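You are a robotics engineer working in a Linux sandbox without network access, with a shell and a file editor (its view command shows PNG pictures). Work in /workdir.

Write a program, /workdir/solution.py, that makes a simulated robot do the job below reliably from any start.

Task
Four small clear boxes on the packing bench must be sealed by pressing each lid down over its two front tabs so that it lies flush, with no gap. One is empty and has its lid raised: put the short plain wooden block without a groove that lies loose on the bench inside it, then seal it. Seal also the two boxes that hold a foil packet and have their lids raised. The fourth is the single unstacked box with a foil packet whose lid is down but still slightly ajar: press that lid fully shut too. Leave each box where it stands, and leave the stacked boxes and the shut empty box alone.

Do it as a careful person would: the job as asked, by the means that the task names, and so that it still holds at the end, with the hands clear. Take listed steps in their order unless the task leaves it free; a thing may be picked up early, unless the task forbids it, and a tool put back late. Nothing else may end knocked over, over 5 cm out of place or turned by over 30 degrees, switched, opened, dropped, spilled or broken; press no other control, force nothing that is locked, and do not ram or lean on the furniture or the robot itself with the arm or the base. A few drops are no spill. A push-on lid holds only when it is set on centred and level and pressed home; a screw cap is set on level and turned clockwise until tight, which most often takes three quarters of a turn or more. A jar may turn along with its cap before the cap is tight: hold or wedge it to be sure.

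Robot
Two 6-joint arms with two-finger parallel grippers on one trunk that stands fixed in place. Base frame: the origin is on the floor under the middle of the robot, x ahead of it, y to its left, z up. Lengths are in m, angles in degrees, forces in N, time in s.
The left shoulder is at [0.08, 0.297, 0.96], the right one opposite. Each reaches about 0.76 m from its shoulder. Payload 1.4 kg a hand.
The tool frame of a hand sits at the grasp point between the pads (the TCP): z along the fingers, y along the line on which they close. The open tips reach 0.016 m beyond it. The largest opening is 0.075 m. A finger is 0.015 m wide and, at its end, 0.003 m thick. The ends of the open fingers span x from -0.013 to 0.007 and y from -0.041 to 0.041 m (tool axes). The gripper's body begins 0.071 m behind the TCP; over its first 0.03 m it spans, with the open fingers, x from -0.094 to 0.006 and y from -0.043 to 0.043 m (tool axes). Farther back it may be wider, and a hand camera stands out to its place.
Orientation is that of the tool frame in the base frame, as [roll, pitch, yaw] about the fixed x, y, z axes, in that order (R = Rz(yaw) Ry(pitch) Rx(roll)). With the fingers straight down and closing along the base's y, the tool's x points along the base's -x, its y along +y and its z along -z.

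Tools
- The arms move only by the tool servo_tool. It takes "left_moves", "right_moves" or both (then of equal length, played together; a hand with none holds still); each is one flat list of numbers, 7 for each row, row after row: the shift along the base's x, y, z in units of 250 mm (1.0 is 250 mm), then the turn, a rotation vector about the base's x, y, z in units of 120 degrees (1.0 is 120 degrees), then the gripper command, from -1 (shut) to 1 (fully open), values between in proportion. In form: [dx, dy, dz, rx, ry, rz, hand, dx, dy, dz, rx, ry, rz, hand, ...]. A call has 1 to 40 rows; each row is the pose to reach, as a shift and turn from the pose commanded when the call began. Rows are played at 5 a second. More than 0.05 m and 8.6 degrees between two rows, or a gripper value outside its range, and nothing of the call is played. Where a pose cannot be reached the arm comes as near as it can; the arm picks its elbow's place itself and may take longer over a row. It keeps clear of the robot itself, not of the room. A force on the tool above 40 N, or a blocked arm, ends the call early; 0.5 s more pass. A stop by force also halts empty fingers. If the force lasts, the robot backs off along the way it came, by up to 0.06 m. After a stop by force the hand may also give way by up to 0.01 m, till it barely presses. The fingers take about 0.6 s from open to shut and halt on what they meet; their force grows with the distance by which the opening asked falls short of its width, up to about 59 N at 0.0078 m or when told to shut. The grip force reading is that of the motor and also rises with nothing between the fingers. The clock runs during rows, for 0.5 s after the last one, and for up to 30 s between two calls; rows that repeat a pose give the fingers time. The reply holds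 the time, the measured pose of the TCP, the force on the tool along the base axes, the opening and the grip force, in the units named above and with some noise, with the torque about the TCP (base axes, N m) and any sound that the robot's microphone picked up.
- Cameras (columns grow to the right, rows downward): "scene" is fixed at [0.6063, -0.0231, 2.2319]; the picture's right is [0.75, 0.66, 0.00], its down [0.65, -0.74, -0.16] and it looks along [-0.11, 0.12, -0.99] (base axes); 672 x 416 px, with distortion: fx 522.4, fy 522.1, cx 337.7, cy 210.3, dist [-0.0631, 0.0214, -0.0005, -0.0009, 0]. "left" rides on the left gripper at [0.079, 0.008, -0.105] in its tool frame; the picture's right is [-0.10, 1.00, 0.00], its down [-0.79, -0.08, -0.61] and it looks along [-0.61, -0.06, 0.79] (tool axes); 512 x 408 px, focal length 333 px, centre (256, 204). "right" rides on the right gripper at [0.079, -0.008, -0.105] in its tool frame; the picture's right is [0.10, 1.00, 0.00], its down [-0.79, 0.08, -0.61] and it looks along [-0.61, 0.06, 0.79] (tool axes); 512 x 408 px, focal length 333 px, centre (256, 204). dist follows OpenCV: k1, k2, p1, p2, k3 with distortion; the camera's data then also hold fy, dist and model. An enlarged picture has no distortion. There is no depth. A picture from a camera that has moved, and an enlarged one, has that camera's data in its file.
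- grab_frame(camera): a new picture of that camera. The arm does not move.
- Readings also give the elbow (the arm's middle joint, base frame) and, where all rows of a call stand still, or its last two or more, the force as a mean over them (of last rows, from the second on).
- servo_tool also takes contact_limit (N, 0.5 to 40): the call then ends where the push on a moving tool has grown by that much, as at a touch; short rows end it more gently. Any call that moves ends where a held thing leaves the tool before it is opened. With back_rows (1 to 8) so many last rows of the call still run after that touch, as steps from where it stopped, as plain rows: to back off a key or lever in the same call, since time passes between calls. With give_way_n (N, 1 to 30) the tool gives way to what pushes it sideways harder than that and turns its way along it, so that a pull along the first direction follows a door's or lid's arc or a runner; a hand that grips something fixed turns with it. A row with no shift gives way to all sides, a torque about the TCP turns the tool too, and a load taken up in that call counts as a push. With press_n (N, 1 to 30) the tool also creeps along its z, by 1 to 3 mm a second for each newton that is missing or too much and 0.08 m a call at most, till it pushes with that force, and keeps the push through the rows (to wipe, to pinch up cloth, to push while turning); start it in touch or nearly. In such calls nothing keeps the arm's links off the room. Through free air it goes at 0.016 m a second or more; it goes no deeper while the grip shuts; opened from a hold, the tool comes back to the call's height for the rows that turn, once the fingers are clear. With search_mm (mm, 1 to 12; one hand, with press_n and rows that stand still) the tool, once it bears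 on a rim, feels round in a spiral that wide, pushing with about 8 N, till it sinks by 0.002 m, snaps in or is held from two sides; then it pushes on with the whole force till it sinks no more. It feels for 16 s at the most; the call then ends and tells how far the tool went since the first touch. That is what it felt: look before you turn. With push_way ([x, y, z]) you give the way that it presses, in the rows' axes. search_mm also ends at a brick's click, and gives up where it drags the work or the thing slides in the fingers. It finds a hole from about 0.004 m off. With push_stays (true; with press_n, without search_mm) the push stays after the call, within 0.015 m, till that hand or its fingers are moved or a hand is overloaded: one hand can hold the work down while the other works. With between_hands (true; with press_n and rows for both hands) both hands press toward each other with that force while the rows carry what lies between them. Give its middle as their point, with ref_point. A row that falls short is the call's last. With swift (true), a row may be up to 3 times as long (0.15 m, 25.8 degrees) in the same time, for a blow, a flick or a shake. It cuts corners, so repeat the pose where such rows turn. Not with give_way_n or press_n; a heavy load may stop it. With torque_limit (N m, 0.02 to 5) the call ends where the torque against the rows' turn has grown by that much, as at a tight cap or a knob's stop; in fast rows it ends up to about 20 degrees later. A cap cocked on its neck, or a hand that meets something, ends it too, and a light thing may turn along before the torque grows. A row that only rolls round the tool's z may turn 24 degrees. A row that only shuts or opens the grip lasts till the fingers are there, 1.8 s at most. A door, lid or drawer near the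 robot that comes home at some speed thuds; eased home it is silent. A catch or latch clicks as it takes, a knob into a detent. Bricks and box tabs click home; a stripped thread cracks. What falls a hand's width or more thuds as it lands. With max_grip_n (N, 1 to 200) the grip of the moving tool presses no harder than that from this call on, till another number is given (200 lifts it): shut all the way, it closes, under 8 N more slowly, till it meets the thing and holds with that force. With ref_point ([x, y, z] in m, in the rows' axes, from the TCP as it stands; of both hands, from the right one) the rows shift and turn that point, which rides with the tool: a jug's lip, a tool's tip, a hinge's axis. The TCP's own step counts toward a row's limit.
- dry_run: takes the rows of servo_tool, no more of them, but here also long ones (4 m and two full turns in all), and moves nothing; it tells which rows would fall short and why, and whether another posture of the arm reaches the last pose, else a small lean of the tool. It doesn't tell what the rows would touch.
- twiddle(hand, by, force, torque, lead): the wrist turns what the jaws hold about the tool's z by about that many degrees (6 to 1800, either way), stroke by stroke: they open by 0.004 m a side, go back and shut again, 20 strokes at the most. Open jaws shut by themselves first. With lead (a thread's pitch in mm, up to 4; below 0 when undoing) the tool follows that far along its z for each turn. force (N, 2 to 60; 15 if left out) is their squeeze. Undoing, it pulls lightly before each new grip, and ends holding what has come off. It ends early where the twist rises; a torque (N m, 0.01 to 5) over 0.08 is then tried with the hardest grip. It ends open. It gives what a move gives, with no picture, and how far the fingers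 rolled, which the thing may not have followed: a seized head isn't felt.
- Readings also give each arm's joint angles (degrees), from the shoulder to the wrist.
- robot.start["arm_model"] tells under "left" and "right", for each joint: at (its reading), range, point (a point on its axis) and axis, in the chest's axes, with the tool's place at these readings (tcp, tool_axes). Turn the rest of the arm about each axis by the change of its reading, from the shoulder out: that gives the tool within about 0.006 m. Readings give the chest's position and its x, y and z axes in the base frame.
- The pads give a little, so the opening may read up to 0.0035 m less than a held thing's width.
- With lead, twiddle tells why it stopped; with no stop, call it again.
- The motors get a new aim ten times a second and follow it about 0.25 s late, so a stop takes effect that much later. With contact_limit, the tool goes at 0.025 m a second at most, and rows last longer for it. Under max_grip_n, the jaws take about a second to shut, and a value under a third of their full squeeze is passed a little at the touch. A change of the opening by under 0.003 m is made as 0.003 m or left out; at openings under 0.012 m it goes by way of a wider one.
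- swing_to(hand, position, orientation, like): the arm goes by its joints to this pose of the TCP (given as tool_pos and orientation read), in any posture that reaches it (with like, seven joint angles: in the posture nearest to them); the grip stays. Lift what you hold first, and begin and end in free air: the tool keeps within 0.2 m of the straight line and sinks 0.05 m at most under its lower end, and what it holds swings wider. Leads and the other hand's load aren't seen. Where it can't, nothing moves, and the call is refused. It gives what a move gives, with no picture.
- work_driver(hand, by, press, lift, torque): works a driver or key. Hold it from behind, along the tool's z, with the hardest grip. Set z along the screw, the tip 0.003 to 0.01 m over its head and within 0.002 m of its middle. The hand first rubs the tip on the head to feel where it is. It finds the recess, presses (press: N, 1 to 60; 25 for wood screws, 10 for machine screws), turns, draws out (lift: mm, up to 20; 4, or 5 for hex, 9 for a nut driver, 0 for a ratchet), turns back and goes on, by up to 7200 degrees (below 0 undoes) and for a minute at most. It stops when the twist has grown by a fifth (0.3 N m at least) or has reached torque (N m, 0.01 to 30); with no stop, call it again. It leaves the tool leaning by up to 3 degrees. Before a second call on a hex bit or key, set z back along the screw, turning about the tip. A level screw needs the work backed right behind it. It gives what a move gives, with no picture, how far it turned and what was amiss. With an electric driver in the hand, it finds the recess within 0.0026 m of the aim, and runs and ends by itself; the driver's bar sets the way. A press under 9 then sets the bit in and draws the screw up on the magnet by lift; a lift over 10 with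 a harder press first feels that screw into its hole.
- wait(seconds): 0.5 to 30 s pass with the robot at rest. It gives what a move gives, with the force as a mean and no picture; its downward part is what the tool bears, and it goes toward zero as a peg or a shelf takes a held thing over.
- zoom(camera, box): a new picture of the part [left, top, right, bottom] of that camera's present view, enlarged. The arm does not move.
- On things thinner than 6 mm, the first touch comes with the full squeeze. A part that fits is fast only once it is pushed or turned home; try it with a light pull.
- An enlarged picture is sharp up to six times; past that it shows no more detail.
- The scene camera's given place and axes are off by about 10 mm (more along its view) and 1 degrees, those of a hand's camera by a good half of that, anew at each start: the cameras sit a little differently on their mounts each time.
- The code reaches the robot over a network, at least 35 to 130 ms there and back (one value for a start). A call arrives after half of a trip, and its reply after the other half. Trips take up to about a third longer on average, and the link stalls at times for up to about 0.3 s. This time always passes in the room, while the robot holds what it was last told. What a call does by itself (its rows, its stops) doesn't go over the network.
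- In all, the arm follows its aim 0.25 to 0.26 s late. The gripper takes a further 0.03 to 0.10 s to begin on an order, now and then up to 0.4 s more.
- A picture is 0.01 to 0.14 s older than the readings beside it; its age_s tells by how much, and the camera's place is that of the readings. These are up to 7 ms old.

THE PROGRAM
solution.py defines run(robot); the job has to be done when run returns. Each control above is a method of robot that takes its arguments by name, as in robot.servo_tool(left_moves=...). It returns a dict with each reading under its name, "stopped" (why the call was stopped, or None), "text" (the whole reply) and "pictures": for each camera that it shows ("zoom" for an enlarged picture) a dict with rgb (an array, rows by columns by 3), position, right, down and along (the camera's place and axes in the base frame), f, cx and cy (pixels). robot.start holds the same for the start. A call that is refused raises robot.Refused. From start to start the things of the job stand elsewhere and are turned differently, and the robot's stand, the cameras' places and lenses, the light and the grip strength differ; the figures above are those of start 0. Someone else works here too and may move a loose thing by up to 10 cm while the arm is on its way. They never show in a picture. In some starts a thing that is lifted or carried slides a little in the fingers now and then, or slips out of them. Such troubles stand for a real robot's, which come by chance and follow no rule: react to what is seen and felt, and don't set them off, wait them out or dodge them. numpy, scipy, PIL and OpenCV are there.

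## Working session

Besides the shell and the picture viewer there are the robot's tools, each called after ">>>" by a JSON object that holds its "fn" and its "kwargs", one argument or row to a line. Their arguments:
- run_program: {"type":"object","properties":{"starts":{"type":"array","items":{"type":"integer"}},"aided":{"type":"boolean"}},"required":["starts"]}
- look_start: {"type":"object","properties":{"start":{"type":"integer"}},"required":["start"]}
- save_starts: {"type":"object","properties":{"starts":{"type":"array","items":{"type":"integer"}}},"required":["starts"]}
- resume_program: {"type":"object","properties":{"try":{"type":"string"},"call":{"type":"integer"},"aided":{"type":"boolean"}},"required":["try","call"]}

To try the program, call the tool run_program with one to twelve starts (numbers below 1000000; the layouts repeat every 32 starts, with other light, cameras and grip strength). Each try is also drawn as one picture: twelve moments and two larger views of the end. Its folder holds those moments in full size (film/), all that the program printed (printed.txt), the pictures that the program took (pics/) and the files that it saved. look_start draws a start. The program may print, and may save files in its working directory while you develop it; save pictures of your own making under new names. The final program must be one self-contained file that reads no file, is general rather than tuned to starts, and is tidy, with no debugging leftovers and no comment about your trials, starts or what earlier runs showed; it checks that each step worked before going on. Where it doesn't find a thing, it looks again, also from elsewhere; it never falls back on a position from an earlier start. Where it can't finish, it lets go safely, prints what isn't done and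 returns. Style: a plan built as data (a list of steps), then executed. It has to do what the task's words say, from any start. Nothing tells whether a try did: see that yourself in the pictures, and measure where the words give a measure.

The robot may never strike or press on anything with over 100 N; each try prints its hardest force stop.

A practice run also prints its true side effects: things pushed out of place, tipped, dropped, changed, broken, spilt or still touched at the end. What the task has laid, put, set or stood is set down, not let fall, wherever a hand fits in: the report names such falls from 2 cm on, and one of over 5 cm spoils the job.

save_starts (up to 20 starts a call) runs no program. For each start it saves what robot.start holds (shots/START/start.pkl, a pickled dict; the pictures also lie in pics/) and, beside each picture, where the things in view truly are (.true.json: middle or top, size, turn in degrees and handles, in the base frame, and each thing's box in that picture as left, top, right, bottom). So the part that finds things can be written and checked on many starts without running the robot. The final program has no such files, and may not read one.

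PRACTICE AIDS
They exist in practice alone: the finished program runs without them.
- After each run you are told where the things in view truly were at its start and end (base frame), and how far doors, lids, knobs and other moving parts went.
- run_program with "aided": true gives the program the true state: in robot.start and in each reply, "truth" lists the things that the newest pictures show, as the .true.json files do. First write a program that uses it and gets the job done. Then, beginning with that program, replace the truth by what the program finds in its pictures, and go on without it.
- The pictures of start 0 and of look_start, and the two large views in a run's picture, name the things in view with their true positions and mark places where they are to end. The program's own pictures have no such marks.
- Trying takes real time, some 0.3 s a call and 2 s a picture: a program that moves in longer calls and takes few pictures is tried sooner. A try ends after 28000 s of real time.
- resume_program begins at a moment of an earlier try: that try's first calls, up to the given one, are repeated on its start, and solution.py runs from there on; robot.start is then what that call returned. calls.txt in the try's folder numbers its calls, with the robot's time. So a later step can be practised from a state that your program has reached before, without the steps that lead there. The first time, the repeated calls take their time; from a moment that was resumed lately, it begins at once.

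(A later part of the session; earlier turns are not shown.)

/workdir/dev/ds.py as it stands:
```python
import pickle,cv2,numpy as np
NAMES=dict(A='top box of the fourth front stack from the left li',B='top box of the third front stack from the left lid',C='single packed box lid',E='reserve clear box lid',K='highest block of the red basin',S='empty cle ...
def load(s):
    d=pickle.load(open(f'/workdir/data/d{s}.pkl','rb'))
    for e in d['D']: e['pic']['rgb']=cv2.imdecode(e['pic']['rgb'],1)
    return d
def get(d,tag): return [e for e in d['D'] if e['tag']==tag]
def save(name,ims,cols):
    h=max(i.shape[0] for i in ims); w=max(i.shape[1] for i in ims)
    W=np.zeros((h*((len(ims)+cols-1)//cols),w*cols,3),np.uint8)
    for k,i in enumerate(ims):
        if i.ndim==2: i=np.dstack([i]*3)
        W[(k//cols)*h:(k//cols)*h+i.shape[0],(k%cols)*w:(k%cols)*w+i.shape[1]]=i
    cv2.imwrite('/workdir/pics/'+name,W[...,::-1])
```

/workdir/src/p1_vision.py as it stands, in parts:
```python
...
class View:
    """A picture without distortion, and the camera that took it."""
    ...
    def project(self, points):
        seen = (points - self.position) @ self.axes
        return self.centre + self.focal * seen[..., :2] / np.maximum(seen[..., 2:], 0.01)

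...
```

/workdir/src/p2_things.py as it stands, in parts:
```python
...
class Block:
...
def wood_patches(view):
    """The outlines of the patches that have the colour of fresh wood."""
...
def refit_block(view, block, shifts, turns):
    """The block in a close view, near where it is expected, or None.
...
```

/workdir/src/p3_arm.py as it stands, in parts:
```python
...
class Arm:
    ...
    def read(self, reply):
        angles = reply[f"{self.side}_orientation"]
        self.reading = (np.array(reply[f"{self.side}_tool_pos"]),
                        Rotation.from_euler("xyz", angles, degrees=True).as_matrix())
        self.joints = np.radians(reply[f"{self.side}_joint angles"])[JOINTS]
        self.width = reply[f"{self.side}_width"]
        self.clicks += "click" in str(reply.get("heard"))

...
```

>>> {"fn": "run_program", "kwargs": {
  "starts": [86,67,12,31],
  "aided": true
}}

```text
start 86: the program ran to its end; ended at 187 s after 113 calls; force stops 0; side effects: none; picture: runs/016_start86/film.png
truly, at the start (base frame, m): highest block of the red basin middle [0.209, -0.25, 0.771], turned 43.0 degrees; reserve clear box top [0.352, -0.156, 0.763], turned -92.0 degrees; reserve clear box lid middle [0.406, -0.158, 0.841], turned to 85.0 degrees (shut 0.0, open 175.0); top box of the fourth front stack from the left li middle [0.405, 0.282, 0.841], turned to 80.0 degrees (shut 0.0, open 175.0); top box of the third front stack from the left lid middle [0.378, 0.063, 0.841], turned to 80.0 degrees (shut 0.0, open 175.0); single packed box lid middle [0.771, 0.088, 0.801], turned to 3.8 degrees (shut 0.0, open 175.0); reserve clear box middle [0.35, -0.156, 0.773], turned -92.0 degrees; boxed foil packet middle [0.326, 0.065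, 0.775], turned -92.0 degrees; top box of the third front stack from the left middle [0.327, 0.065, 0.773], turned -92.0 degrees; boxed foil packet middle [0.359, 0.284, 0.775], turned -92.0 degrees; top box of the fourth front stack from the left middle [0.354, 0.284, 0.773], turned -92.0 degrees; square foil scrap middle [0.452, -0.132, 0.763], its own corners [[0.465, -0.114, 0.76], [0.432, -0.122, 0.76], [0.439, -0.149, 0.764], [0.472, -0.141, 0.765]], 100% lying open; half-round grooved block middle [0.562, -0.233, 0.9], turned 155.0 degrees; loose foil packet middle [0.481, -0.067, 0.771], turned -3.0 degrees; grooved block middle [0.514, -0.322, 0.883], turned -97.0 degrees; half-round grooved block middle [0.517, -0.328, 0.9], turned -103.0 degrees
truly, at the end (base frame, m): highest block of the red basin middle [0.35, -0.155, 0.775], turned 89.0 degrees; reserve clear box top [0.352, -0.157, 0.763], turned -92.0 degrees; reserve clear box lid middle [0.35, -0.157, 0.794], turned to -0.0 degrees (shut 0.0, open 175.0); top box of the fourth front stack from the left li middle [0.354, 0.284, 0.794], turned to -0.0 degrees (shut 0.0, open 175.0); top box of the third front stack from the left lid middle [0.329, 0.064, 0.794], turned to -0.0 degrees (shut 0.0, open 175.0); single packed box lid middle [0.778, 0.087, 0.797], turned to -0.0 degrees (shut 0.0, open 175.0)
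truly, parts that move: reserve clear box lid turns from 0 (shut) to 175 (open) degrees: 85 at the start, -0 to 85 on the way, -0 at the end; top box of the fourth front stack from the left li turns from 0 (shut) to 175 (open) degrees: 80 at the start, -0 to 80 on the way, -0 at the end; top box of the third front stack from the left lid turns from 0 (shut) to 175 (open) degrees: 80 at the start, -0 to 80 on the way, -0 at the end; single packed box lid turns from 0 (shut) to 175 (open) degrees: 3.8 at the start, -0 to 3.8 on the way, -0 at the end; empty clear box lid turns from 0 (shut) to 175 (open) degrees: 0 at the start, 0 to 0 on the way, 0 at the end; stacked clear box lid turns from 0 (shut) to 175 (open) degrees: -0 at the start, -0 to -0 on the way, -0 at the end; stacked clear box lid turns from 0 (shut) to 175 (open) degrees: -0 at the start, -0 to -0 on the way, -0 at the end; stacked clear box lid turns from 0 (shut) to 175 (open) degrees: -0 at the start, -0 to -0 on the way, -0 at the end
END {'E': (-0.0, 1), 'B': (-0.0, 1), 'A': (-0.0, 0), 'C': (-0.0, 7)}
real 306 cpu 35

start 67: the program ran to its end; ended at 217 s after 121 calls; force stops 1, the hardest at 40 N; side effects: none; picture: runs/016_start67/film.png
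truly, at the start (base frame, m): highest block of the red basin middle [0.25, -0.011, 0.771], turned 52.0 degrees; reserve clear box top [0.408, -0.106, 0.763], turned -92.0 degrees; reserve clear box lid middle [0.462, -0.108, 0.841], turned to 85.0 degrees (shut 0.0, open 175.0); top box of the fourth front stack from the left li middle [0.458, 0.34, 0.841], turned to 80.0 degrees (shut 0.0, open 175.0); top box of the third front stack from the left lid middle [0.437, 0.12, 0.841], turned to 80.0 degrees (shut 0.0, open 175.0); single packed box lid middle [0.829, 0.156, 0.801], turned to 3.8 degrees (shut 0.0, open 175.0); boxed foil packet middle [0.385, 0.121, 0.775], turned -90.0 degrees; boxed foil packet middle [0.412, 0.341, 0.775], turned -90.0 degrees; top box of the third front stack from the left middle [0.386, 0.121, 0.773], turned -90.0 degrees; top box of the fourth front stack from the left middle [0.407, 0.341, 0.773], turned -90.0 degrees; reserve clear box middle [0.406, -0.106, 0.773], turned -92.0 degrees; square foil scrap middle [0.516, -0.072, 0.763], its own corners [[0.529, -0.054, 0.76], [0.496, -0.063, 0.76], [0.504, -0.09, 0.764], [0.536, -0.081, 0.765]], 100% lying open; long foil scrap middle [0.491, 0.425, 0.761], its own corners [[0.478, 0.452, 0.76], [0.481, 0.397, 0.76], [0.504, 0.399, 0.76], [0.5, 0.454, 0.76]], 100% lying open; loose foil packet middle [0.544, -0.007, 0.771], turned -1.0 degrees; teal flowered mat middle [0.603, 0.273, 0.762], its own corners [[0.511, 0.349, 0.762], [0.503, 0.21, 0.762], [0.693, 0.198, 0.762], [0.701, 0.337, 0.762]], 100% lying open; empty clear box lid middle [0.597, 0.409, 0.794], turned to 0.0 degrees (shut 0.0, open 175.0)
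truly, at the end (base frame, m): highest block of the red basin middle [0.413, -0.108, 0.775], turned 89.0 degrees; reserve clear box top [0.407, -0.107, 0.763], turned -91.0 degrees; reserve clear box lid middle [0.406, -0.107, 0.794], turned to -0.0 degrees (shut 0.0, open 175.0); top box of the fourth front stack from the left li middle [0.407, 0.34, 0.794], turned to -0.0 degrees (shut 0.0, open 175.0); top box of the third front stack from the left lid middle [0.385, 0.121, 0.794], turned to -0.0 degrees (shut 0.0, open 175.0); single packed box lid middle [0.832, 0.157, 0.797], turned to -0.0 degrees (shut 0.0, open 175.0)
truly, parts that move: reserve clear box lid turns from 0 (shut) to 175 (open) degrees: 85 at the start, -0 to 85 on the way, -0 at the end; top box of the fourth front stack from the left li turns from 0 (shut) to 175 (open) degrees: 80 at the start, -0 to 80 on the way, -0 at the end; top box of the third front stack from the left lid turns from 0 (shut) to 175 (open) degrees: 80 at the start, -0 to 80 on the way, -0 at the end; single packed box lid turns from 0 (shut) to 175 (open) degrees: 3.8 at the start, -0 to 3.8 on the way, -0 at the end; empty clear box lid turns from 0 (shut) to 175 (open) degrees: 0 at the start, 0 to 0 on the way, 0 at the end; stacked clear box lid turns from 0 (shut) to 175 (open) degrees: -0 at the start, -0 to -0 on the way, -0 at the end; stacked clear box lid turns from 0 (shut) to 175 (open) degrees: -0 at the start, -0 to -0 on the way, -0 at the end; stacked clear box lid turns from 0 (shut) to 175 (open) degrees: -0 at the start, -0 to -0 on the way, -0 at the end
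the left arm did not finish its move (stopped in row 1 (left hand): the force on the tool passed its limit at 40 N (the readings are from after the stop); the commanded pose is now the measured one)
END {'E': (-0.0, 1), 'B': (-0.0, 2), 'A': (-0.0, 0), 'C': (-0.0, 3)}
real 324 cpu 35

start 12: the program ran to its end; ended at 277 s after 161 calls; force stops 0; side effects: none; picture: runs/016_start12/film.png
truly, at the start (base frame, m): highest block of the red basin middle [0.241, -0.189, 0.771], turned -137.0 degrees; reserve clear box top [0.406, -0.118, 0.763], turned -87.0 degrees; reserve clear box lid middle [0.46, -0.115, 0.841], turned to 85.0 degrees (shut 0.0, open 175.0); top box of the fourth front stack from the left li middle [0.419, 0.324, 0.841], turned to 80.0 degrees (shut 0.0, open 175.0); top box of the third front stack from the left lid middle [0.412, 0.103, 0.841], turned to 80.0 degrees (shut 0.0, open 175.0); single packed box lid middle [0.801, 0.163, 0.801], turned to 3.8 degrees (shut 0.0, open 175.0); boxed foil packet middle [0.36, 0.1, 0.775], turned -87.0 degrees; reserve clear box middle [0.404, -0.118, 0.773], turned -87.0 degrees; top box of the third front stack from the left middle [0.361, 0.1, 0.773], turned -87.0 degrees; boxed foil packet middle [0.373, 0.321, 0.775], turned -87.0 degrees; top box of the fourth front stack from the left middle [0.368, 0.321, 0.773], turned -87.0 degrees; square foil scrap middle [0.503, -0.084, 0.763], its own corners [[0.514, -0.065, 0.76], [0.482, -0.076, 0.76], [0.491, -0.103, 0.764], [0.524, -0.092, 0.765]], 100% lying open; loose foil packet middle [0.526, -0.017, 0.771], turned 2.0 degrees; long foil scrap middle [0.446, 0.411, 0.761], its own corners [[0.431, 0.436, 0.76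], [0.439, 0.382, 0.76], [0.461, 0.385, 0.76], [0.454, 0.439, 0.76]], 100% lying open; half-round grooved block middle [0.622, -0.176, 0.9], turned 160.0 degrees; teal flowered mat middle [0.568, 0.265, 0.762], its own corners [[0.472, 0.336, 0.762], [0.472, 0.197, 0.762], [0.662, 0.197, 0.762], [0.662, 0.336, 0.762]], 100% lying open
truly, at the end (base frame, m): highest block of the red basin middle [0.402, -0.123, 0.775], turned -62.0 degrees; reserve clear box top [0.406, -0.118, 0.763], turned -87.0 degrees; reserve clear box lid middle [0.404, -0.118, 0.794], turned to -0.0 degrees (shut 0.0, open 175.0); top box of the fourth front stack from the left li middle [0.368, 0.321, 0.794], turned to -0.0 degrees (shut 0.0, open 175.0); top box of the third front stack from the left lid middle [0.361, 0.1, 0.794], turned to -0.0 degrees (shut 0.0, open 175.0); single packed box lid middle [0.801, 0.163, 0.801], turned to 3.8 degrees (shut 0.0, open 175.0)
truly, parts that move: reserve clear box lid turns from 0 (shut) to 175 (open) degrees: 85 at the start, -0 to 85 on the way, -0 at the end; top box of the fourth front stack from the left li turns from 0 (shut) to 175 (open) degrees: 80 at the start, -0 to 80 on the way, -0 at the end; top box of the third front stack from the left lid turns from 0 (shut) to 175 (open) degrees: 80 at the start, -0 to 80 on the way, -0 at the end; single packed box lid turns from 0 (shut) to 175 (open) degrees: 3.8 at the start, 3.8 to 3.8 on the way, 3.8 at the end; empty clear box lid turns from 0 (shut) to 175 (open) degrees: 0 at the start, 0 to 0 on the way, 0 at the end
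could not press home the lid of the ajar box: it was not found
could not press home the lid of the ajar box: it was not found
could not press home the lid of the ajar box: it was not found
could not press home the lid of the ajar box: it was not found
could not press home the lid of the ajar box: it was not found
NOT DONE: press home the lid of the ajar box
END {'E': (-0.0, 1), 'B': (-0.0, 0), 'A': (-0.0, 0), 'C': (3.8, 0)}
real 418 cpu 90

start 31: the program ran to its end; ended at 222 s after 120 calls; force stops 0; side effects: none; picture: runs/016_start31/film.png
truly, at the start (base frame, m): highest block of the red basin middle [0.279, -0.013, 0.771], turned 109.0 degrees; reserve clear box top [0.325, -0.227, 0.763], turned -129.0 degrees; reserve clear box lid middle [0.367, -0.261, 0.841], turned to 85.0 degrees (shut 0.0, open 175.0); top box of the fourth front stack from the left li middle [0.634, 0.089, 0.841], turned to 80.0 degrees (shut 0.0, open 175.0); top box of the third front stack from the left lid middle [0.479, -0.069, 0.841], turned to 80.0 degrees (shut 0.0, open 175.0); single packed box lid middle [0.807, -0.287, 0.801], turned to 3.8 degrees (shut 0.0, open 175.0); reserve clear box middle [0.324, -0.226, 0.773], turned -129.0 degrees; half-round grooved block middle [0.445, -0.416, 0.9], turned 118.0 degrees; half-round grooved block middle [0.353, -0.464, 0.9], turned -140.0 degrees; grooved block middle [0.353, -0.457, 0.883], turned -135.0 degrees; half-round grooved block middle [0.424, -0.437, 0.882], turned 106.0 degrees; square foil scrap middle [0.42, -0.268, 0.763], its own corners [[0.441, -0.262, 0.76], [0.41, -0.248, 0.76], [0.398, -0.274, 0.764], [0.43, -0.288, 0.765]], 100% lying open; grooved block middle [0.473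, -0.401, 0.869], turned -41.0 degrees; grooved block middle [0.475, -0.422, 0.895], turned -63.0 degrees; grooved block middle [0.428, -0.454, 0.865], turned -57.0 degrees; loose foil packet middle [0.482, -0.234, 0.771], turned -40.0 degrees
truly, at the end (base frame, m): highest block of the red basin middle [0.322, -0.229, 0.775], turned 53.0 degrees; reserve clear box top [0.325, -0.227, 0.763], turned -129.0 degrees; reserve clear box lid middle [0.324, -0.226, 0.794], turned to -0.0 degrees (shut 0.0, open 175.0); top box of the fourth front stack from the left li middle [0.594, 0.121, 0.794], turned to -0.0 degrees (shut 0.0, open 175.0); top box of the third front stack from the left lid middle [0.44, -0.037, 0.794], turned to -0.0 degrees (shut 0.0, open 175.0); single packed box lid middle [0.811, -0.306, 0.797], turned to -0.0 degrees (shut 0.0, open 175.0); grooved block middle [0.295, -0.554, 0.885], turned -149.0 degrees; half-round grooved block middle [0.302, -0.585, 0.887], turned -137.0 degrees; half-round grooved block middle [0.296, -0.635, 0.894], turned -143.0 degrees; grooved block middle [0.251, -0.629, 0.847], turned 112.0 degrees; grooved block middle [0.3, -0.627, 0.878], turned -137.0 degrees; half-round grooved block middle [0.297, -0.613, 0.848], turned -50.0 degrees; grooved block middle [0.317, -0.651, 0.881], turned -137.0 degrees; half-round grooved block middle [0.339, -0.553, 0.877], turned -109.0 degrees; half-round grooved block middle [0.353, -0.464, 0.9], turned -140.0 degrees; grooved block middle [0.331, -0.576, 0.847], turned -40.0 degrees
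truly, parts that move: reserve clear box lid turns from 0 (shut) to 175 (open) degrees: 85 at the start, -0 to 85 on the way, -0 at the end; top box of the fourth front stack from the left li turns from 0 (shut) to 175 (open) degrees: 80 at the start, -0 to 80 on the way, -0 at the end; top box of the third front stack from the left lid turns from 0 (shut) to 175 (open) degrees: 80 at the start, -0 to 80 on the way, -0 at the end; single packed box lid turns from 0 (shut) to 175 (open) degrees: 3.8 at the start, -0 to 3.8 on the way, -0 at the end; empty clear box lid turns from 0 (shut) to 175 (open) degrees: 0 at the start, 0 to 0 on the way, 0 at the end; stacked clear box lid turns from 0 (shut) to 175 (open) degrees: -0 at the start, -0 to -0 on the way, -0 at the end; stacked clear box lid turns from 0 (shut) to 175 (open) degrees: -0 at the start, -0 to -0 on the way, -0 at the end; stacked clear box lid turns from 0 (shut) to 175 (open) degrees: -0 at the start, -0 to -0 on the way, -0 at the end
END {'E': (-0.0, 0), 'B': (-0.0, 0), 'A': (-0.0, 0), 'C': (-0.0, 19)}
real 332 cpu 36
```

```bash
cd /workdir && for s in 86 67 12 31; do cp runs/016_start$s/data.pkl data/r016_$s.pkl; done; grep -v edge runs/016_start12/log.txt | cut -c1-170 | awk 'NR<=18 || /box C/ || !/ box |blocks \[\]/' | head -90
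```

```text
 10.4 box B [0.38  0.077 0.769] 3.8 77.7 1.29 True 0.00
 10.4 box A [0.387 0.296 0.775] 3.6 77.8 1.27 True 0.02
 10.4 box E [ 0.43  -0.138  0.79 ] 3.7 82.2 1.23 False 0.00
 10.4 box C [0.804 0.146 0.774] -1.6 85.5 0.82 True 0.00
 10.4 box ? [1.006 0.58  0.78 ] 2.8 2.0 0.66 True 0.54
 10.4 box ? [0.297 0.617 0.779] 11.9 76.3 0.58 False 0.25
 10.4 box ? [0.566 0.342 0.799] 3.9 2.0 0.56 False 0.08
 10.4 blocks [([23, -23, -3], 1.1, 1.1), ([623, 974, 4], -47.3, 9.1)]
 10.4 box B [0.38  0.077 0.771] 3.6 77.8 1.32 True 0.00
 10.4 box A [0.386 0.297 0.771] 3.5 78.2 1.30 True 0.02
 10.4 box ? [0.565 0.381 0.757] 93.3 2.0 1.26 False 0.01
 10.4 box E [ 0.43  -0.139  0.789] 3.9 82.1 1.23 False 0.00
 10.4 box C [0.804 0.147 0.77 ] -1.4 85.1 0.80 True 0.00
 10.4 box ? [1.005 0.578 0.784] 2.7 2.0 0.66 True 0.54
 10.4 box ? [0.307 0.609 0.816] -167.3 2.0 0.65 False 0.29
 10.4 blocks [([23, -22, -3], 1.0, 1.1), ([545, 1015, 1], 47.0, 2.1), ([620, 974, 4], -47.3, 9.4)]
 25.1 box A [0.376 0.321 0.786] 0.4 76.5 0.87 True 0.15
 25.1 box ? [0.268 0.669 0.775] 104.6 2.0 0.54 False 0.49
 39.6 blocks [([16, 0, -14], 51.5, 19.0)]
 46.6 box C [0.873 0.175 0.772] 86.6 2.0 0.52 True 0.06
 53.5 box C [0.822 0.149 0.789] -4.4 2.0 0.50 True 0.03
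 71.3 blocks [([148, -347, -15], 47.0, 14.1), ([897, -310, 1], -49.4, 4.5)]
 92.6 box C [0.813 0.123 0.787] -92.8 79.5 0.43 True 0.33
 99.4 blocks [([316, -37, -17], 47.0, 11.0), ([317, -111, -17], 47.0, 10.5), ([317, 59, -14], 46.1, 3.2), ([575, -349, -14], 15.0, 8.4)]
106.2 blocks [([666, -198, -19], 17.0, 22.2)]
106.2 >> done: look over the bench
116.3 fit E tint 0.002 0.44 d [10  2 -2] [-1.1  3.  -0. ] lid 84.6 dist 0.28 dep 68
116.3   insp right err (array([-12, -10,   0]), -0.1, 85.0) dq [-0.1 -0.2 -1.3 -1.4  0.3 -0.1] [-25  -8  -4] mount [-6  5  7]
121.7 blocks [([-15, -10, -3], 0.1, 0.4)]
125.1 blocks [([-13, -8, -3], 0.3, 0.2)]
129.9 refit (array([ 1,  0, -4]), np.float64(0.89))
131.6 refit (array([ 0,  0, -6]), np.float64(0.69))
131.6 held [ 0  0 18] change [-2  0  6] [-0.  28.4  0. ] misfit 0.7 w 0.024
135.2    MOVED K [84 59 52] z 0.823
135.2 refit (array([-2, -2,  5]), np.float64(0.39))
135.2 held [ 0  0 12] change [ 1  0 -6] [ -0. -25.   0.] misfit 0.4 w 0.024
137.0    MOVED K [83  8 -2] z 0.821
137.0 refit (array([ 1,  0, -1]), np.float64(0.41))
137.0 held [ 0  0 13] change [0 0 2] [ 0.  -3.1 -0. ] misfit 0.4 w 0.024
138.4    MOVED K [ -5  -1 -10] z 0.811
139.6    MOVED K [  2   3 -14] z 0.797
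140.8    MOVED K [ -4  -2 -15] z 0.782
142.3    MOVED K [ 3  0 -7] z 0.775
150.9 fit E tint 0.000 0.49 d [ 1 -1  2] [-0.4  0.7 -0.5] lid 84.7 dist 0.29 dep 68
150.9   insp right err (array([-12, -10,   1]), -0.3, 85.0) dq [-0.1 -0.2 -1.4 -1.6  0.3 -0.3] [-27  -9  -6] mount [-6  4  7]
150.9 blocks [([-9, -11, -6], -1.1, 0.4)]
150.9 >> done: put the block into the empty box
165.2    LID E 85.0 -> 3.8
171.0 fit E tint 0.064 0.21 d [ 0  1 -2] [-0.1  1.1  0.7] lid 53.4 dist 0.28 dep 68
171.0 fit E tint 0.066 0.30 d [-1  1 -1] [-0.1 -0.2  0.1] lid 3.8 dist 0.28 dep 68
171.0   insp right err (array([-12,  -9,   0]), -0.3, 3.8) dq [-0.1 -0.2 -1.4 -1.6  0.2 -0.3] [-26 -10  -5] mount [-6  5  7]
171.0 >> done: lower the lid of the empty box
183.8    LID E 3.2 -> 1.8
183.8   push tip [ 371 -128  796] q [ 21.9  31.4 104.3  47.7  90.   99.5] lag [-0.2  3.5  1.9  0.8  2.5  0. ] F [3.0, 1.7, 12.0] [1.8, 80.0, 80.0, 3.8]
184.7    LID E 1.8 -> -0.0
184.7    HEARD click STOP None
184.7   push tip [ 370 -129  794] q [ 21.9  31.8 104.4  47.7  90.1  99.5] lag [-0.2  4.1  2.4  1.   3.4  0. ] F [-2.6, -1.7, 15.4] [-0.0, 80.0, 80.0, 3.8]
185.8   push tip [ 370 -128  795] q [ 21.8  31.7 104.2  48.   89.6  99.5] lag [-0.1  0.3  0.2  0.1  0.1  0. ] F [2.5, 0.8, -0.8] [-0.0, 80.0, 80.0, 3.8]
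187.0 >> done: press home the lid of the empty box
193.0 fit B tint 0.000 0.38 d [-2 22  1] [-0.1  0.2  0.4] lid 80.1 dist 0.30 dep 64
193.0   insp right err (array([-13, -14,   1]), -0.0, 80.0) dq [-0.1 -0.3 -1.5 -1.4  0.2 -0.2] [-25 -14  -7] mount [-6  5  7]
205.3    LID B 80.0 -> 3.8
208.9 fit B tint 0.073 0.14 d [  8  -5 -15] [-0.6 -0.6 -0.2] lid 80.3 dist 0.30 dep 65
208.9 fit B tint 0.064 0.30 d [0 1 0] [-0.2  0.2  0.2] lid 3.8 dist 0.30 dep 65
208.9   insp right err (array([-13, -13,   1]), 0.1, 3.8) dq [-0.1 -0.3 -1.5 -1.4  0.2 -0.1] [-25 -15  -7] mount [-6  5  7]
208.9 >> done: lower the lid of the first open box
219.2    LID B 3.8 -> 3.0
220.1    LID B 3.0 -> 2.1
220.1   push tip [328  85 799] q [ 48.9  56.3  59.6  67.6  90.2 100.8] lag [-0.1  4.3  2.3  0.6  2.4  0. ] F [-0.3, 1.0, 12.7] [-0.0, 2.1, 80.0, 3.8]
220.8    LID B 2.1 -> -0.0
220.8    HEARD click STOP None
220.8   push tip [328  83 795] q [ 48.9  56.7  59.8  67.4  90.3 100.8] lag [-0.1  5.3  2.9  1.   3.3  0. ] F [1.7, 2.5, 15.7] [-0.0, -0.0, 80.0, 3.8]
222.0   push tip [326  84 797] q [ 48.8  56.6  59.5  67.9  89.5 100.8] lag [ 0.   0.3  0.4 -0.2  0.4  0. ] F [0.5, 1.4, -0.2] [-0.0, -0.0, 80.0, 3.8]
223.3 >> done: press home the lid of the first open box
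237.0 fit A tint 0.000 0.36 d [-15  25   0] [-0.8 -0.3 -2.4] lid 79.0 dist 0.29 dep 67
237.0   insp left err (array([ 17, -22,   0]), -0.4, 80.0) dq [-0.3 -0.1 -0.1  0.3  0.5  1.7] [ 13 -23  -1] mount [-3 -2  3]
250.2    LID A 80.0 -> 3.8
256.4 fit A tint 0.063 0.16 d [0 0 2] [-0.2 -0.6 -0.1] lid 76.4 dist 0.29 dep 68
256.4 fit A tint 0.058 0.29 d [-1  0 -1] [ 0.3 -2.   0.1] lid 3.8 dist 0.29 dep 68
256.4   insp left err (array([ 16, -22,   0]), -0.3, 3.8) dq [-0.2 -0.   0.4  0.8  0.5  1.7] [ 20 -22   1] mount [-3 -2  3]
256.4 >> done: lower the lid of the second open box
267.7    LID A 3.8 -> 2.9
268.4    LID A 2.9 -> 1.9
268.4   push tip [364 299 797] q [-11.7  18.5 123.6  36.3  89.8  61.2] lag [ 0.1  2.7  1.5 -0.6  2.2 -0. ] F [2.8, 0.6, 11.3] [-0.0, -0.0, 1.9, 3.8]
269.2    LID A 1.9 -> -0.0
269.2    HEARD click STOP None
269.2   push tip [364 299 795] q [-11.7  18.8 123.9  35.7  89.8  61.2] lag [ 0.1  3.1  1.7 -0.4  3.1 -0. ] F [0.1, 0.2, 12.3] [-0.0, -0.0, -0.0, 3.8]
270.0   push tip [364 296 796] q [-11.6  18.7 123.8  36.1  89.3  61.2] lag [ 0.   0.4 -0.1  0.8  0.2  0. ] F [-1.5, 0.9, 1.5] [-0.0, -0.0, -0.0, 3.8]
271.2 >> done: press home the lid of the second open box
271.2 >> could not press home the lid of the ajar box: it was not found
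```

```bash
cd /workdir && for s in 67 31; do echo == $s; tail -22 runs/016_start$s/log.txt | cut -c1-260; done; grep -h "TEXT\|MOVED" runs/016_start*/log.txt | cut -c1-200
```

```text
== 67
182.4   edge left [0.373 0.355 0.813] off [1 1 2] [-0.1  0.1  0.2] tilt 0 lag [ 0.1  0.4  0.7 -0.4 -0.4 -0.1] F [-1.0, -1.2, 2.9]
183.2    LID A 3.3 -> 1.9
183.2   push tip [372 357 796] q [-15.   27.9 110.   44.8  88.3  68.4] lag [ 0.   3.1  1.5 -0.3  2.2  0. ] F [0.1, -1.4, 12.5] [-0.0, -0.0, 1.9, 3.8]
184.1    LID A 1.9 -> -0.0
184.1    HEARD click STOP None
184.1   push tip [372 356 793] q [-14.9  28.3 110.1  44.5  88.4  68.4] lag [-0.1  3.6  1.9 -0.4  3.1  0. ] F [-0.6, 0.0, 14.7] [-0.0, -0.0, -0.0, 3.8]
184.9   push tip [372 355 794] q [-14.9  28.1 110.1  44.7  88.   68.4] lag [-0.1  0.4 -0.2  0.8 -0.1  0. ] F [-0.1, 0.4, 1.7] [-0.0, -0.0, -0.0, 3.8]
186.2 >> done: press home the lid of the second open box
191.6 fit C tint 0.049 0.35 d [-8 -2  8] [ 0.2  0.1 -0. ] lid 3.8 dist 0.38 dep 50
191.6   insp left err (array([-10,  17,   2]), 0.6, 3.8) dq [-0.6  0.2 -1.2 -1.4  2.1  0.5] [-23   4  -4] mount [ 1  0 -5]
199.3   edge left [0.785 0.174 0.831] off [1 1 1] [ 0.1 -0.2  0.3] tilt 69 lag [ 0.3 -0.1  1.1 -0.6 -0.3  0.1] F [-9.4, 2.5, 1.9]
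200.6   edge left [0.785 0.174 0.818] off [-1 -1  1] [ 0.   0.3 -0.1] tilt 69 lag [ 0.2  0.4  0.5 -0.8 -0.3  0.1] F [-7.2, 1.7, 2.7]
201.8   edge left [0.785 0.174 0.808] off [ 3 -1 11] [-0.3 -1.4  0.1] tilt 69 lag [ 0.2  0.6  1.1 -0.3 -0.4 -0. ] F [-12.7, 2.3, 5.3]
203.3    LID C 3.7 -> 1.9
203.3   push tip [800 176 801] q [  9.9  90.4  29.4  -5.6 100.1 104.2] lag [ 0.1  5.7  4.9 15.  -0.1 -2.3] F [4.5, 0.1, 8.4] [-0.0, -0.0, -0.0, 1.9]
204.3    LID C 1.9 -> -0.0
204.3    HEARD click STOP None
204.3   push tip [798 176 793] q [  9.9  90.9  29.3  -5.1 100.2 103.9] lag [ 0.1  7.3  6.4 20.2 -0.2 -2.9] F [3.7, -0.3, 14.8] [-0.0, -0.0, -0.0, -0.0]
206.1    MOVED C [3 2 0] z 0.79
206.1   push tip [803 176 810] q [  9.9  90.2  30.1  -8.2 100.2 104.9] lag [ 0.1 -0.1  0.3  1.9 -0.3 -0.4] F [7.5, -1.1, -2.1] [-0.0, -0.0, -0.0, -0.0]
207.4 >> done: press home the lid of the ajar box
216.9 >> done: clear the hands
== 31
181.2    LID A 3.0 -> -0.0
181.2    HEARD click STOP None
181.2   push tip [576 143 793] q [  22.4   69.9   34.5   72.2   91.2 -102.4] lag [-0.1  4.6  1.7  2.9 -2.4  0.3] F [3.0, -1.7, 13.4] [-0.0, -0.0, -0.0, 3.8]
182.2   push tip [578 145 798] q [  22.3   70.9   31.5   74.1   91.7 -102.4] lag [ 0.  -0.6  2.4 -1.3 -0.1  0. ] F [3.3, -0.2, 1.3] [-0.0, -0.0, -0.0, 3.8]
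183.3 >> done: press home the lid of the second open box
199.1 fit C tint 0.042 0.31 d [  4 -10   9] [-0.2 -0.7 -0.1] lid 3.8 dist 0.35 dep 55
199.1   insp right err (array([-5,  9,  3]), 0.6, 3.8) dq [ 0.8  0.3 -2.5 -1.9  1.8  1.1] [-24   6  -8] mount [ 2 -1  1]
206.4   edge right [ 0.774 -0.261  0.835] off [ 0 -1 -6] [0.1 0.3 0.2] tilt 57 lag [ 0.4  1.  -1.1  0.2  0.7  0.3] F [-9.1, -0.6, 1.4]
207.3   edge right [ 0.774 -0.261  0.822] off [2 1 7] [-0.2 -0.7 -0.1] tilt 57 lag [ 0.3  1.  -0.  -0.1  0.4  0.3] F [7.1, -0.2, 0.8]
208.5   edge right [ 0.774 -0.261  0.812] off [3 1 9] [-0.2 -1.1 -0.1] tilt 57 lag [ 0.2  1.   1.1 -0.2  0.   0.3] F [-1.2, 0.0, 2.0]
209.8    MOVED C [ 1 -5  0] z 0.79
209.8    LID C 3.8 -> 2.0
209.8   push tip [ 788 -270  803] q [  1.   81.9  35.   11.2 101.2 103.8] lag [ 0.4  5.9  4.2 13.7 -0.2 -1.9] F [5.8, -0.1, 10.0] [-0.0, -0.0, -0.0, 2.0]
210.8    MOVED C [ 0 -8  0] z 0.79
210.8    LID C 2.0 -> -0.0
210.8    HEARD click STOP None
210.8   push tip [ 787 -276  798] q [  0.7  82.   35.6  10.8 102.1 103.7] lag [ 0.7  7.9  5.  19.3 -1.1 -2.7] F [2.8, -0.2, 13.4] [-0.0, -0.0, -0.0, -0.0]
212.4    MOVED C [ 2 -5  0] z 0.79
212.4   push tip [ 793 -272  810] q [  0.7  83.3  31.4  12.4 100.9 103.9] lag [ 0.7 -1.3  4.1 -1.7  0.1  0.3] F [9.1, -0.1, -1.2] [-0.0, -0.0, -0.0, -0.0]
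213.8    MOVED C [ 1 -1 -3] z 0.787
213.8 >> done: press home the lid of the ajar box
222.1 >> done: clear the hands
135.2    MOVED K [84 59 52] z 0.823
137.0    MOVED K [83  8 -2] z 0.821
138.4    MOVED K [ -5  -1 -10] z 0.811
139.6    MOVED K [  2   3 -14] z 0.797
140.8    MOVED K [ -4  -2 -15] z 0.782
142.3    MOVED K [ 3  0 -7] z 0.775
 43.8    MOVED K [ -18 -168   49] z 0.82
 45.5    MOVED K [ 57 -49   4] z 0.824
 46.9    MOVED K [ 6  4 -9] z 0.815
 48.0    MOVED K [ -5  -3 -18] z 0.797
 49.2    MOVED K [  2   1 -14] z 0.783
 50.7    MOVED K [ 1 -1 -8] z 0.775
209.8    MOVED C [ 1 -5  0] z 0.79
210.8    MOVED C [ 0 -8  0] z 0.79
212.4    MOVED C [ 2 -5  0] z 0.79
213.8    MOVED C [ 1 -1 -3] z 0.787
 44.8    MOVED K [ 80 -98  40] z 0.811
 46.7    MOVED K [81  1  6] z 0.817
 48.2    MOVED K [  0   0 -11] z 0.806
 49.5    MOVED K [ -1   0 -13] z 0.793
 50.8    MOVED K [  0   0 -14] z 0.779
 52.4    MOVED K [ 4  1 -4] z 0.775
206.1    MOVED C [3 2 0] z 0.79
 41.3    MOVED K [69 95 53] z 0.824
 43.0    MOVED K [70  4 -3] z 0.821
 44.4    MOVED K [  1  -3 -11] z 0.81
 45.5    MOVED K [  4   3 -12] z 0.798
 46.7    MOVED K [  0   1 -15] z 0.783
 46.7    MOVED B [ 7  0 -2] z 0.785
 46.7    TEXT the right forearm leant on something, up to 6 N
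 48.3    MOVED K [ 2 -3 -8] z 0.775
 48.3    MOVED B [-6  0  2] z 0.787
 49.8    MOVED K [-4  0  0] z 0.775
175.2    MOVED C [3 0 1] z 0.791
176.8    MOVED C [ 4  0 -1] z 0.79
```

```bash
cd /workdir && grep -B8 -A4 "STOP stopped" runs/016_start67/log.txt | cut -c1-220; cat > dev/t_a.py <<'E'
exec(open('/workdir/dev/lib.py').read())
d=loadr('016_12'); ims=[]
for e in get(d,'top')[:2]:
    v=View(e['pic']); c=v.project(np.array([.82,.14,.787])).astype(int)
    ims.append(cv2.resize(v.rgb[c[1]-100:c[1]+100,c[0]-125:c[0]+125],None,fx=2,fy=2))
    ims.append(cv2.resize(np.uint8(np.clip(v.tint/.15,0,1)*255)[c[1]-100:c[1]+100,c[0]-125:c[0]+125],None,fx=2,fy=2))
for e in get(d,'refit'):
    v=View(e['pic']); im=v.rgb.copy()
    for p in wood_patches(v): cv2.polylines(im,[np.int32(p)],True,(255,0,0),1)
    b=refit_block(v,Block(**e['block']),*e['args'])
    for p in v.project(b.corners): cv2.circle(im,tuple(int(x) for x in p),2,(0,0,255),-1)
    for p in v.project(Block(**e['block']).corners): cv2.circle(im,tuple(int(x) for x in p),2,(0,255,0),-1)
    ims.append(im)
save('m0.png',ims,4)
E
cat >> dev/lib.py <<'E'
def loadr(n):
    d=pickle.load(open(f'/workdir/data/r{n}.pkl','rb'))
    for e in d['D']: e['pic']['rgb']=cv2.imdecode(e['pic']['rgb'],1)
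    return d
E
python3 dev/t_a.py
```

```text
130.4 fit B tint 0.053 0.21 d [  7  -8 -27] [ 0.1  0.2 -0. ] lid 58.0 dist 0.30 dep 67
130.4 fit B tint 0.046 0.36 d [-2 -1  1] [0.1 0.3 0.1] lid 3.8 dist 0.30 dep 67
130.4   insp left err (array([-12,   9,   1]), 0.7, 3.8) dq [-0.2 -0.1 -1.3 -1.5  2.3  0.9] [-24   4  -5] mount [ 1  0 -4]
130.4 >> done: lower the lid of the first open box
140.5   edge left [0.355 0.129 0.837] off [ 0 -1  0] [-0.   0.  -0.2] tilt 0 lag [-0.3  0.6  0.1 -0.1 -0.   0.2] F [0.2, 0.1, 1.0]
141.7   edge left [0.355 0.129 0.824] off [ 1 -1  0] [-0.  -0.1 -0.2] tilt 0 lag [-0.4  0.5  0.3 -0.1 -0.   0.3] F [-0.2, -1.1, 1.2]
143.0   edge left [0.355 0.129 0.814] off [1 1 2] [0.  0.1 0.2] tilt 0 lag [-0.2  0.7  0.6 -0.6 -0.   0.2] F [-0.2, -0.6, 3.4]
144.3    LID B 3.4 -> -0.0
144.3    HEARD click STOP stopped in row 1 (left hand): the force on the tool passed its limit at 40 N (the readings are from after the stop); the commanded pose is now the measured one
144.3 >> the left arm did not finish its move (stopped in row 1 (left hand): the force on the tool passed its limit at 40 N (the readings are from after the stop); the commanded pose is now the measured one)
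145.6 >> done: press home the lid of the first open box
151.3 fit A tint 0.000 0.36 d [ 7 -3  0] [ 0.4 -0.7 -0. ] lid 80.2 dist 0.29 dep 67
151.3   insp left err (array([-15,  16,   0]), 0.7, 80.0) dq [-0.5 -0.1 -1.2 -1.4  2.2  0.6] [-25   3  -4] mount [ 1  0 -5]
```

View /workdir/pics/m0.png

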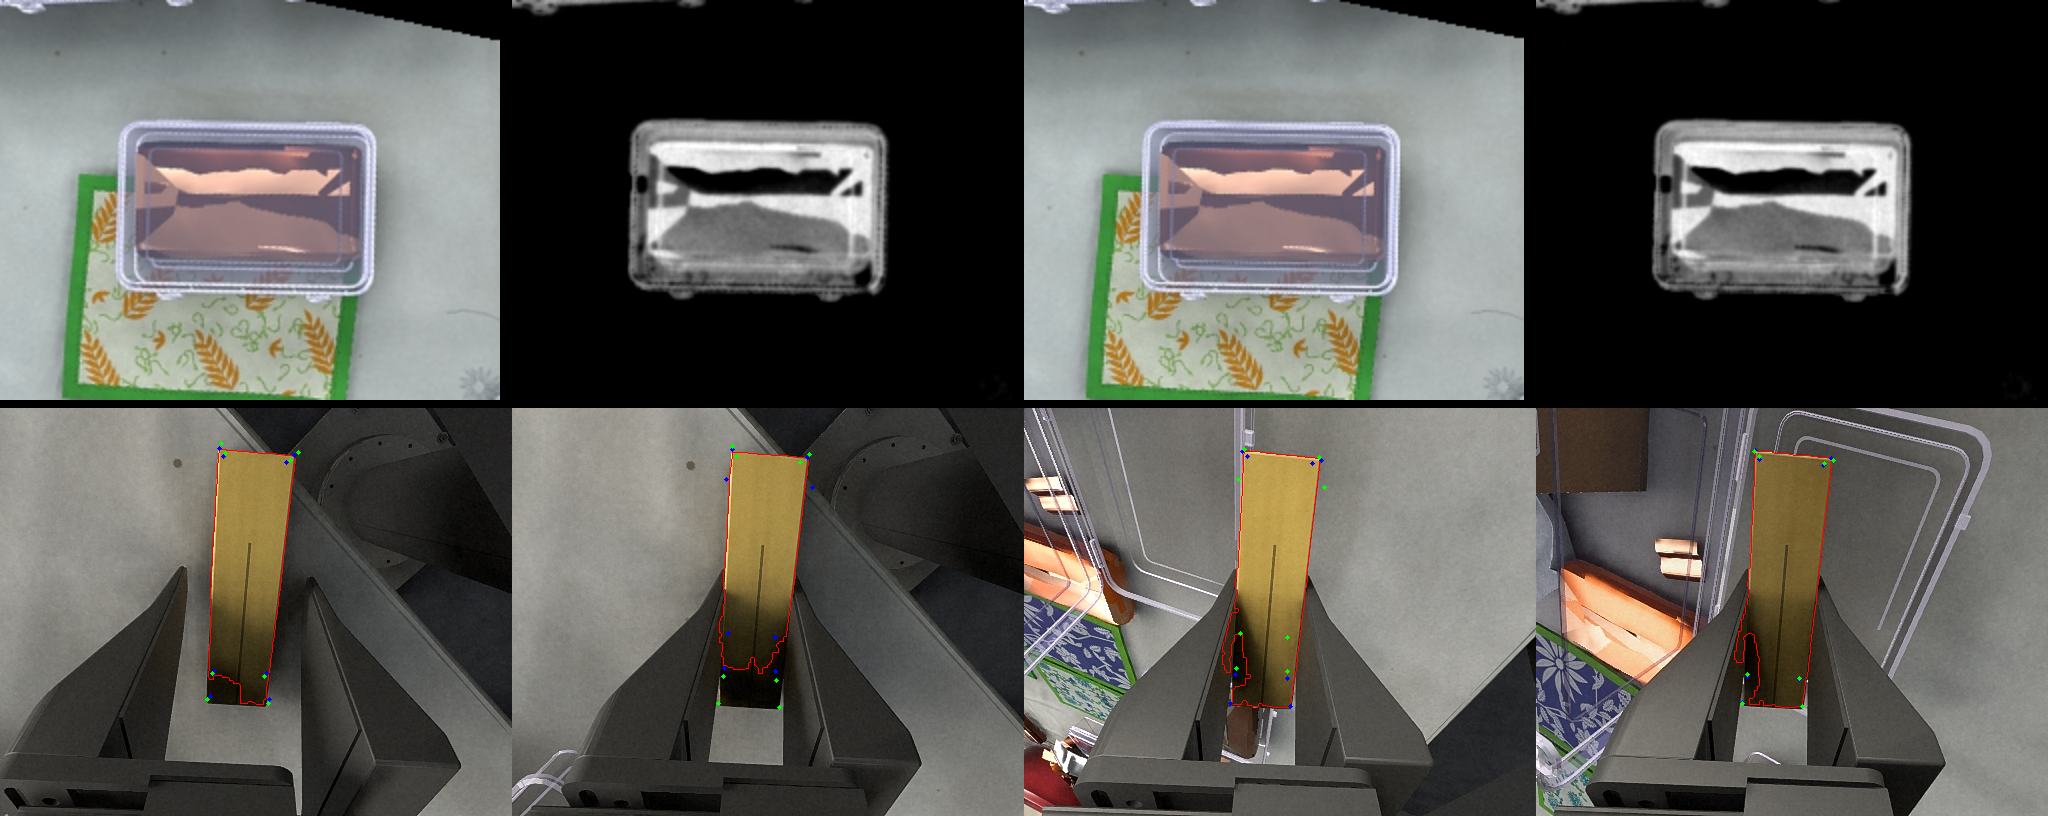

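```bash
cd /workdir && ls runs/016_start86/film; sed -n '/ 3[0-9]\.[0-9] held/,/done: put/p' runs/016_start86/log.txt | cut -c1-200; cat > dev/t_a.py <<'E'
exec(open('/workdir/dev/lib.py').read())
d=loadr('016_12'); ims=[]
for e in get(d,'top')[2:]:
    v=View(e['pic']); ims.append(cv2.resize(v.rgb,None,fx=.38,fy=.38,interpolation=cv2.INTER_AREA)); print(v.position)
save('m0.png',ims,4)
d=loadr('016_86')
for c in d['C']:
    if c[0]=='servo_tool' and 44<c[2]['t']<49: print(c[2]['t'],c[2]['right_joint angles'],c[2]['right_elbow'],c[2]['right_tool_pos'],c[2]['right_orientation'])
E
python3 dev/t_a.py
```

```text
00_0s.png
01_23s.png
02_34s.png
03_53s.png
04_70s.png
05_86s.png
06_99s.png
07_112s.png
08_131s.png
09_158s.png
10_177s.png
11_187s.png
 37.7 held [ 2  0 21] change [1 0 9] [0.  9.2 0. ] misfit 0.7 w 0.0242
 41.3    MOVED K [69 95 53] z 0.824
 41.3 refit (array([-2,  1,  5]), np.float64(0.96))
 41.3 held [ 2  0 15] change [ 0  0 -6] [ -0.  -13.5   0. ] misfit 1.0 w 0.0242
 43.0    MOVED K [70  4 -3] z 0.821
 43.0 refit (array([0, 0, 1]), np.float64(0.17))
 43.0 held [ 3  0 14] change [ 0  0 -1] [-0.  -1.7  0. ] misfit 0.2 w 0.0242
 44.4    MOVED K [  1  -3 -11] z 0.81
 44.4   edge right [ 0.351 -0.149  0.818] off [-1 -1  1] [0.1 0.5 0.2] tilt 30 lag [-0.2  0.6 -0.6  0.3  0.7  0.2] F [-2.3, -1.4, 1.1]
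 45.5    MOVED K [  4   3 -12] z 0.798
 45.5    LID B 80.0 -> 77.6
 45.5   edge right [ 0.351 -0.149  0.802] off [2 3 5] [ 0.6 -0.6 -0.1] tilt 30 lag [-0.2  1.3 -0.2 -0.1  0.7  0.1] F [-2.4, -4.1, 2.1]
 46.7    MOVED K [  0   1 -15] z 0.783
 46.7    MOVED B [ 7  0 -2] z 0.785
 46.7    LID B 77.6 -> 49.0
 46.7    TEXT the right forearm leant on something, up to 6 N
 46.7   edge right [ 0.351 -0.149  0.79 ] off [3 2 1] [ 0.4 -0.6 -0.1] tilt 30 lag [-0.1  1.4  0.3  0.   0.6  0. ] F [0.0, -0.2, 2.8]
 48.3    MOVED K [ 2 -3 -8] z 0.775
 48.3    MOVED B [-6  0  2] z 0.787
 48.3    LID B 49.0 -> 3.8
 49.8    MOVED K [-4  0  0] z 0.775
 56.6 fit E tint 0.004 0.45 d [2 0 1] [ 0.3 -0.4 -0.2] lid 84.1 dist 0.28 dep 67
 56.6   insp right err (array([10, -2,  1]), 0.3, 85.0) dq [-0.3  0.1  1.   1.   0.   0.8] [13 -5  3] mount [-2  0  8]
 56.6 blocks [([14, -2, -5], -0.1, 0.4)]
 56.6 >> done: put the block into the empty box
[0.19  0.374 1.112]
[0.207 0.274 1.112]
[0.157 0.186 1.112]
[0.385 0.163 1.057]
[0.413 0.313 1.054]
[0.374 0.462 1.055]
[ 0.194 -0.373  1.109]
[ 0.21  -0.271  1.107]
[ 0.155 -0.185  1.108]
[ 0.386 -0.158  1.054]
[ 0.418 -0.309  1.047]
[ 0.377 -0.46   1.048]
44.4 [47.6, 37.3, 0.0, 103.4, 49.1, 117.3, -36.2] [0.181, -0.167, 1.1702] [0.3434, -0.1368, 0.8178] [-163.2, -23.8, -97.4]
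45.5 [47.7, 39.3, 0.0, 103.2, 46.4, 117.7, -35.7] [0.1861, -0.1621, 1.164] [0.3467, -0.1335, 0.8052] [-162.1, -23.1, -98.1]
46.7 [47.6, 41.6, 0.0, 103.5, 43.9, 117.8, -35.7] [0.192, -0.156, 1.157] [0.3475, -0.1335, 0.7896] [-162.1, -23.3, -98.2]
48.3 [47.7, 42.0, 0.0, 103.5, 44.1, 117.8, -35.7] [0.193, -0.155, 1.156] [0.3463, -0.1348, 0.7879] [-162.5, -23.8, -98.0]
```

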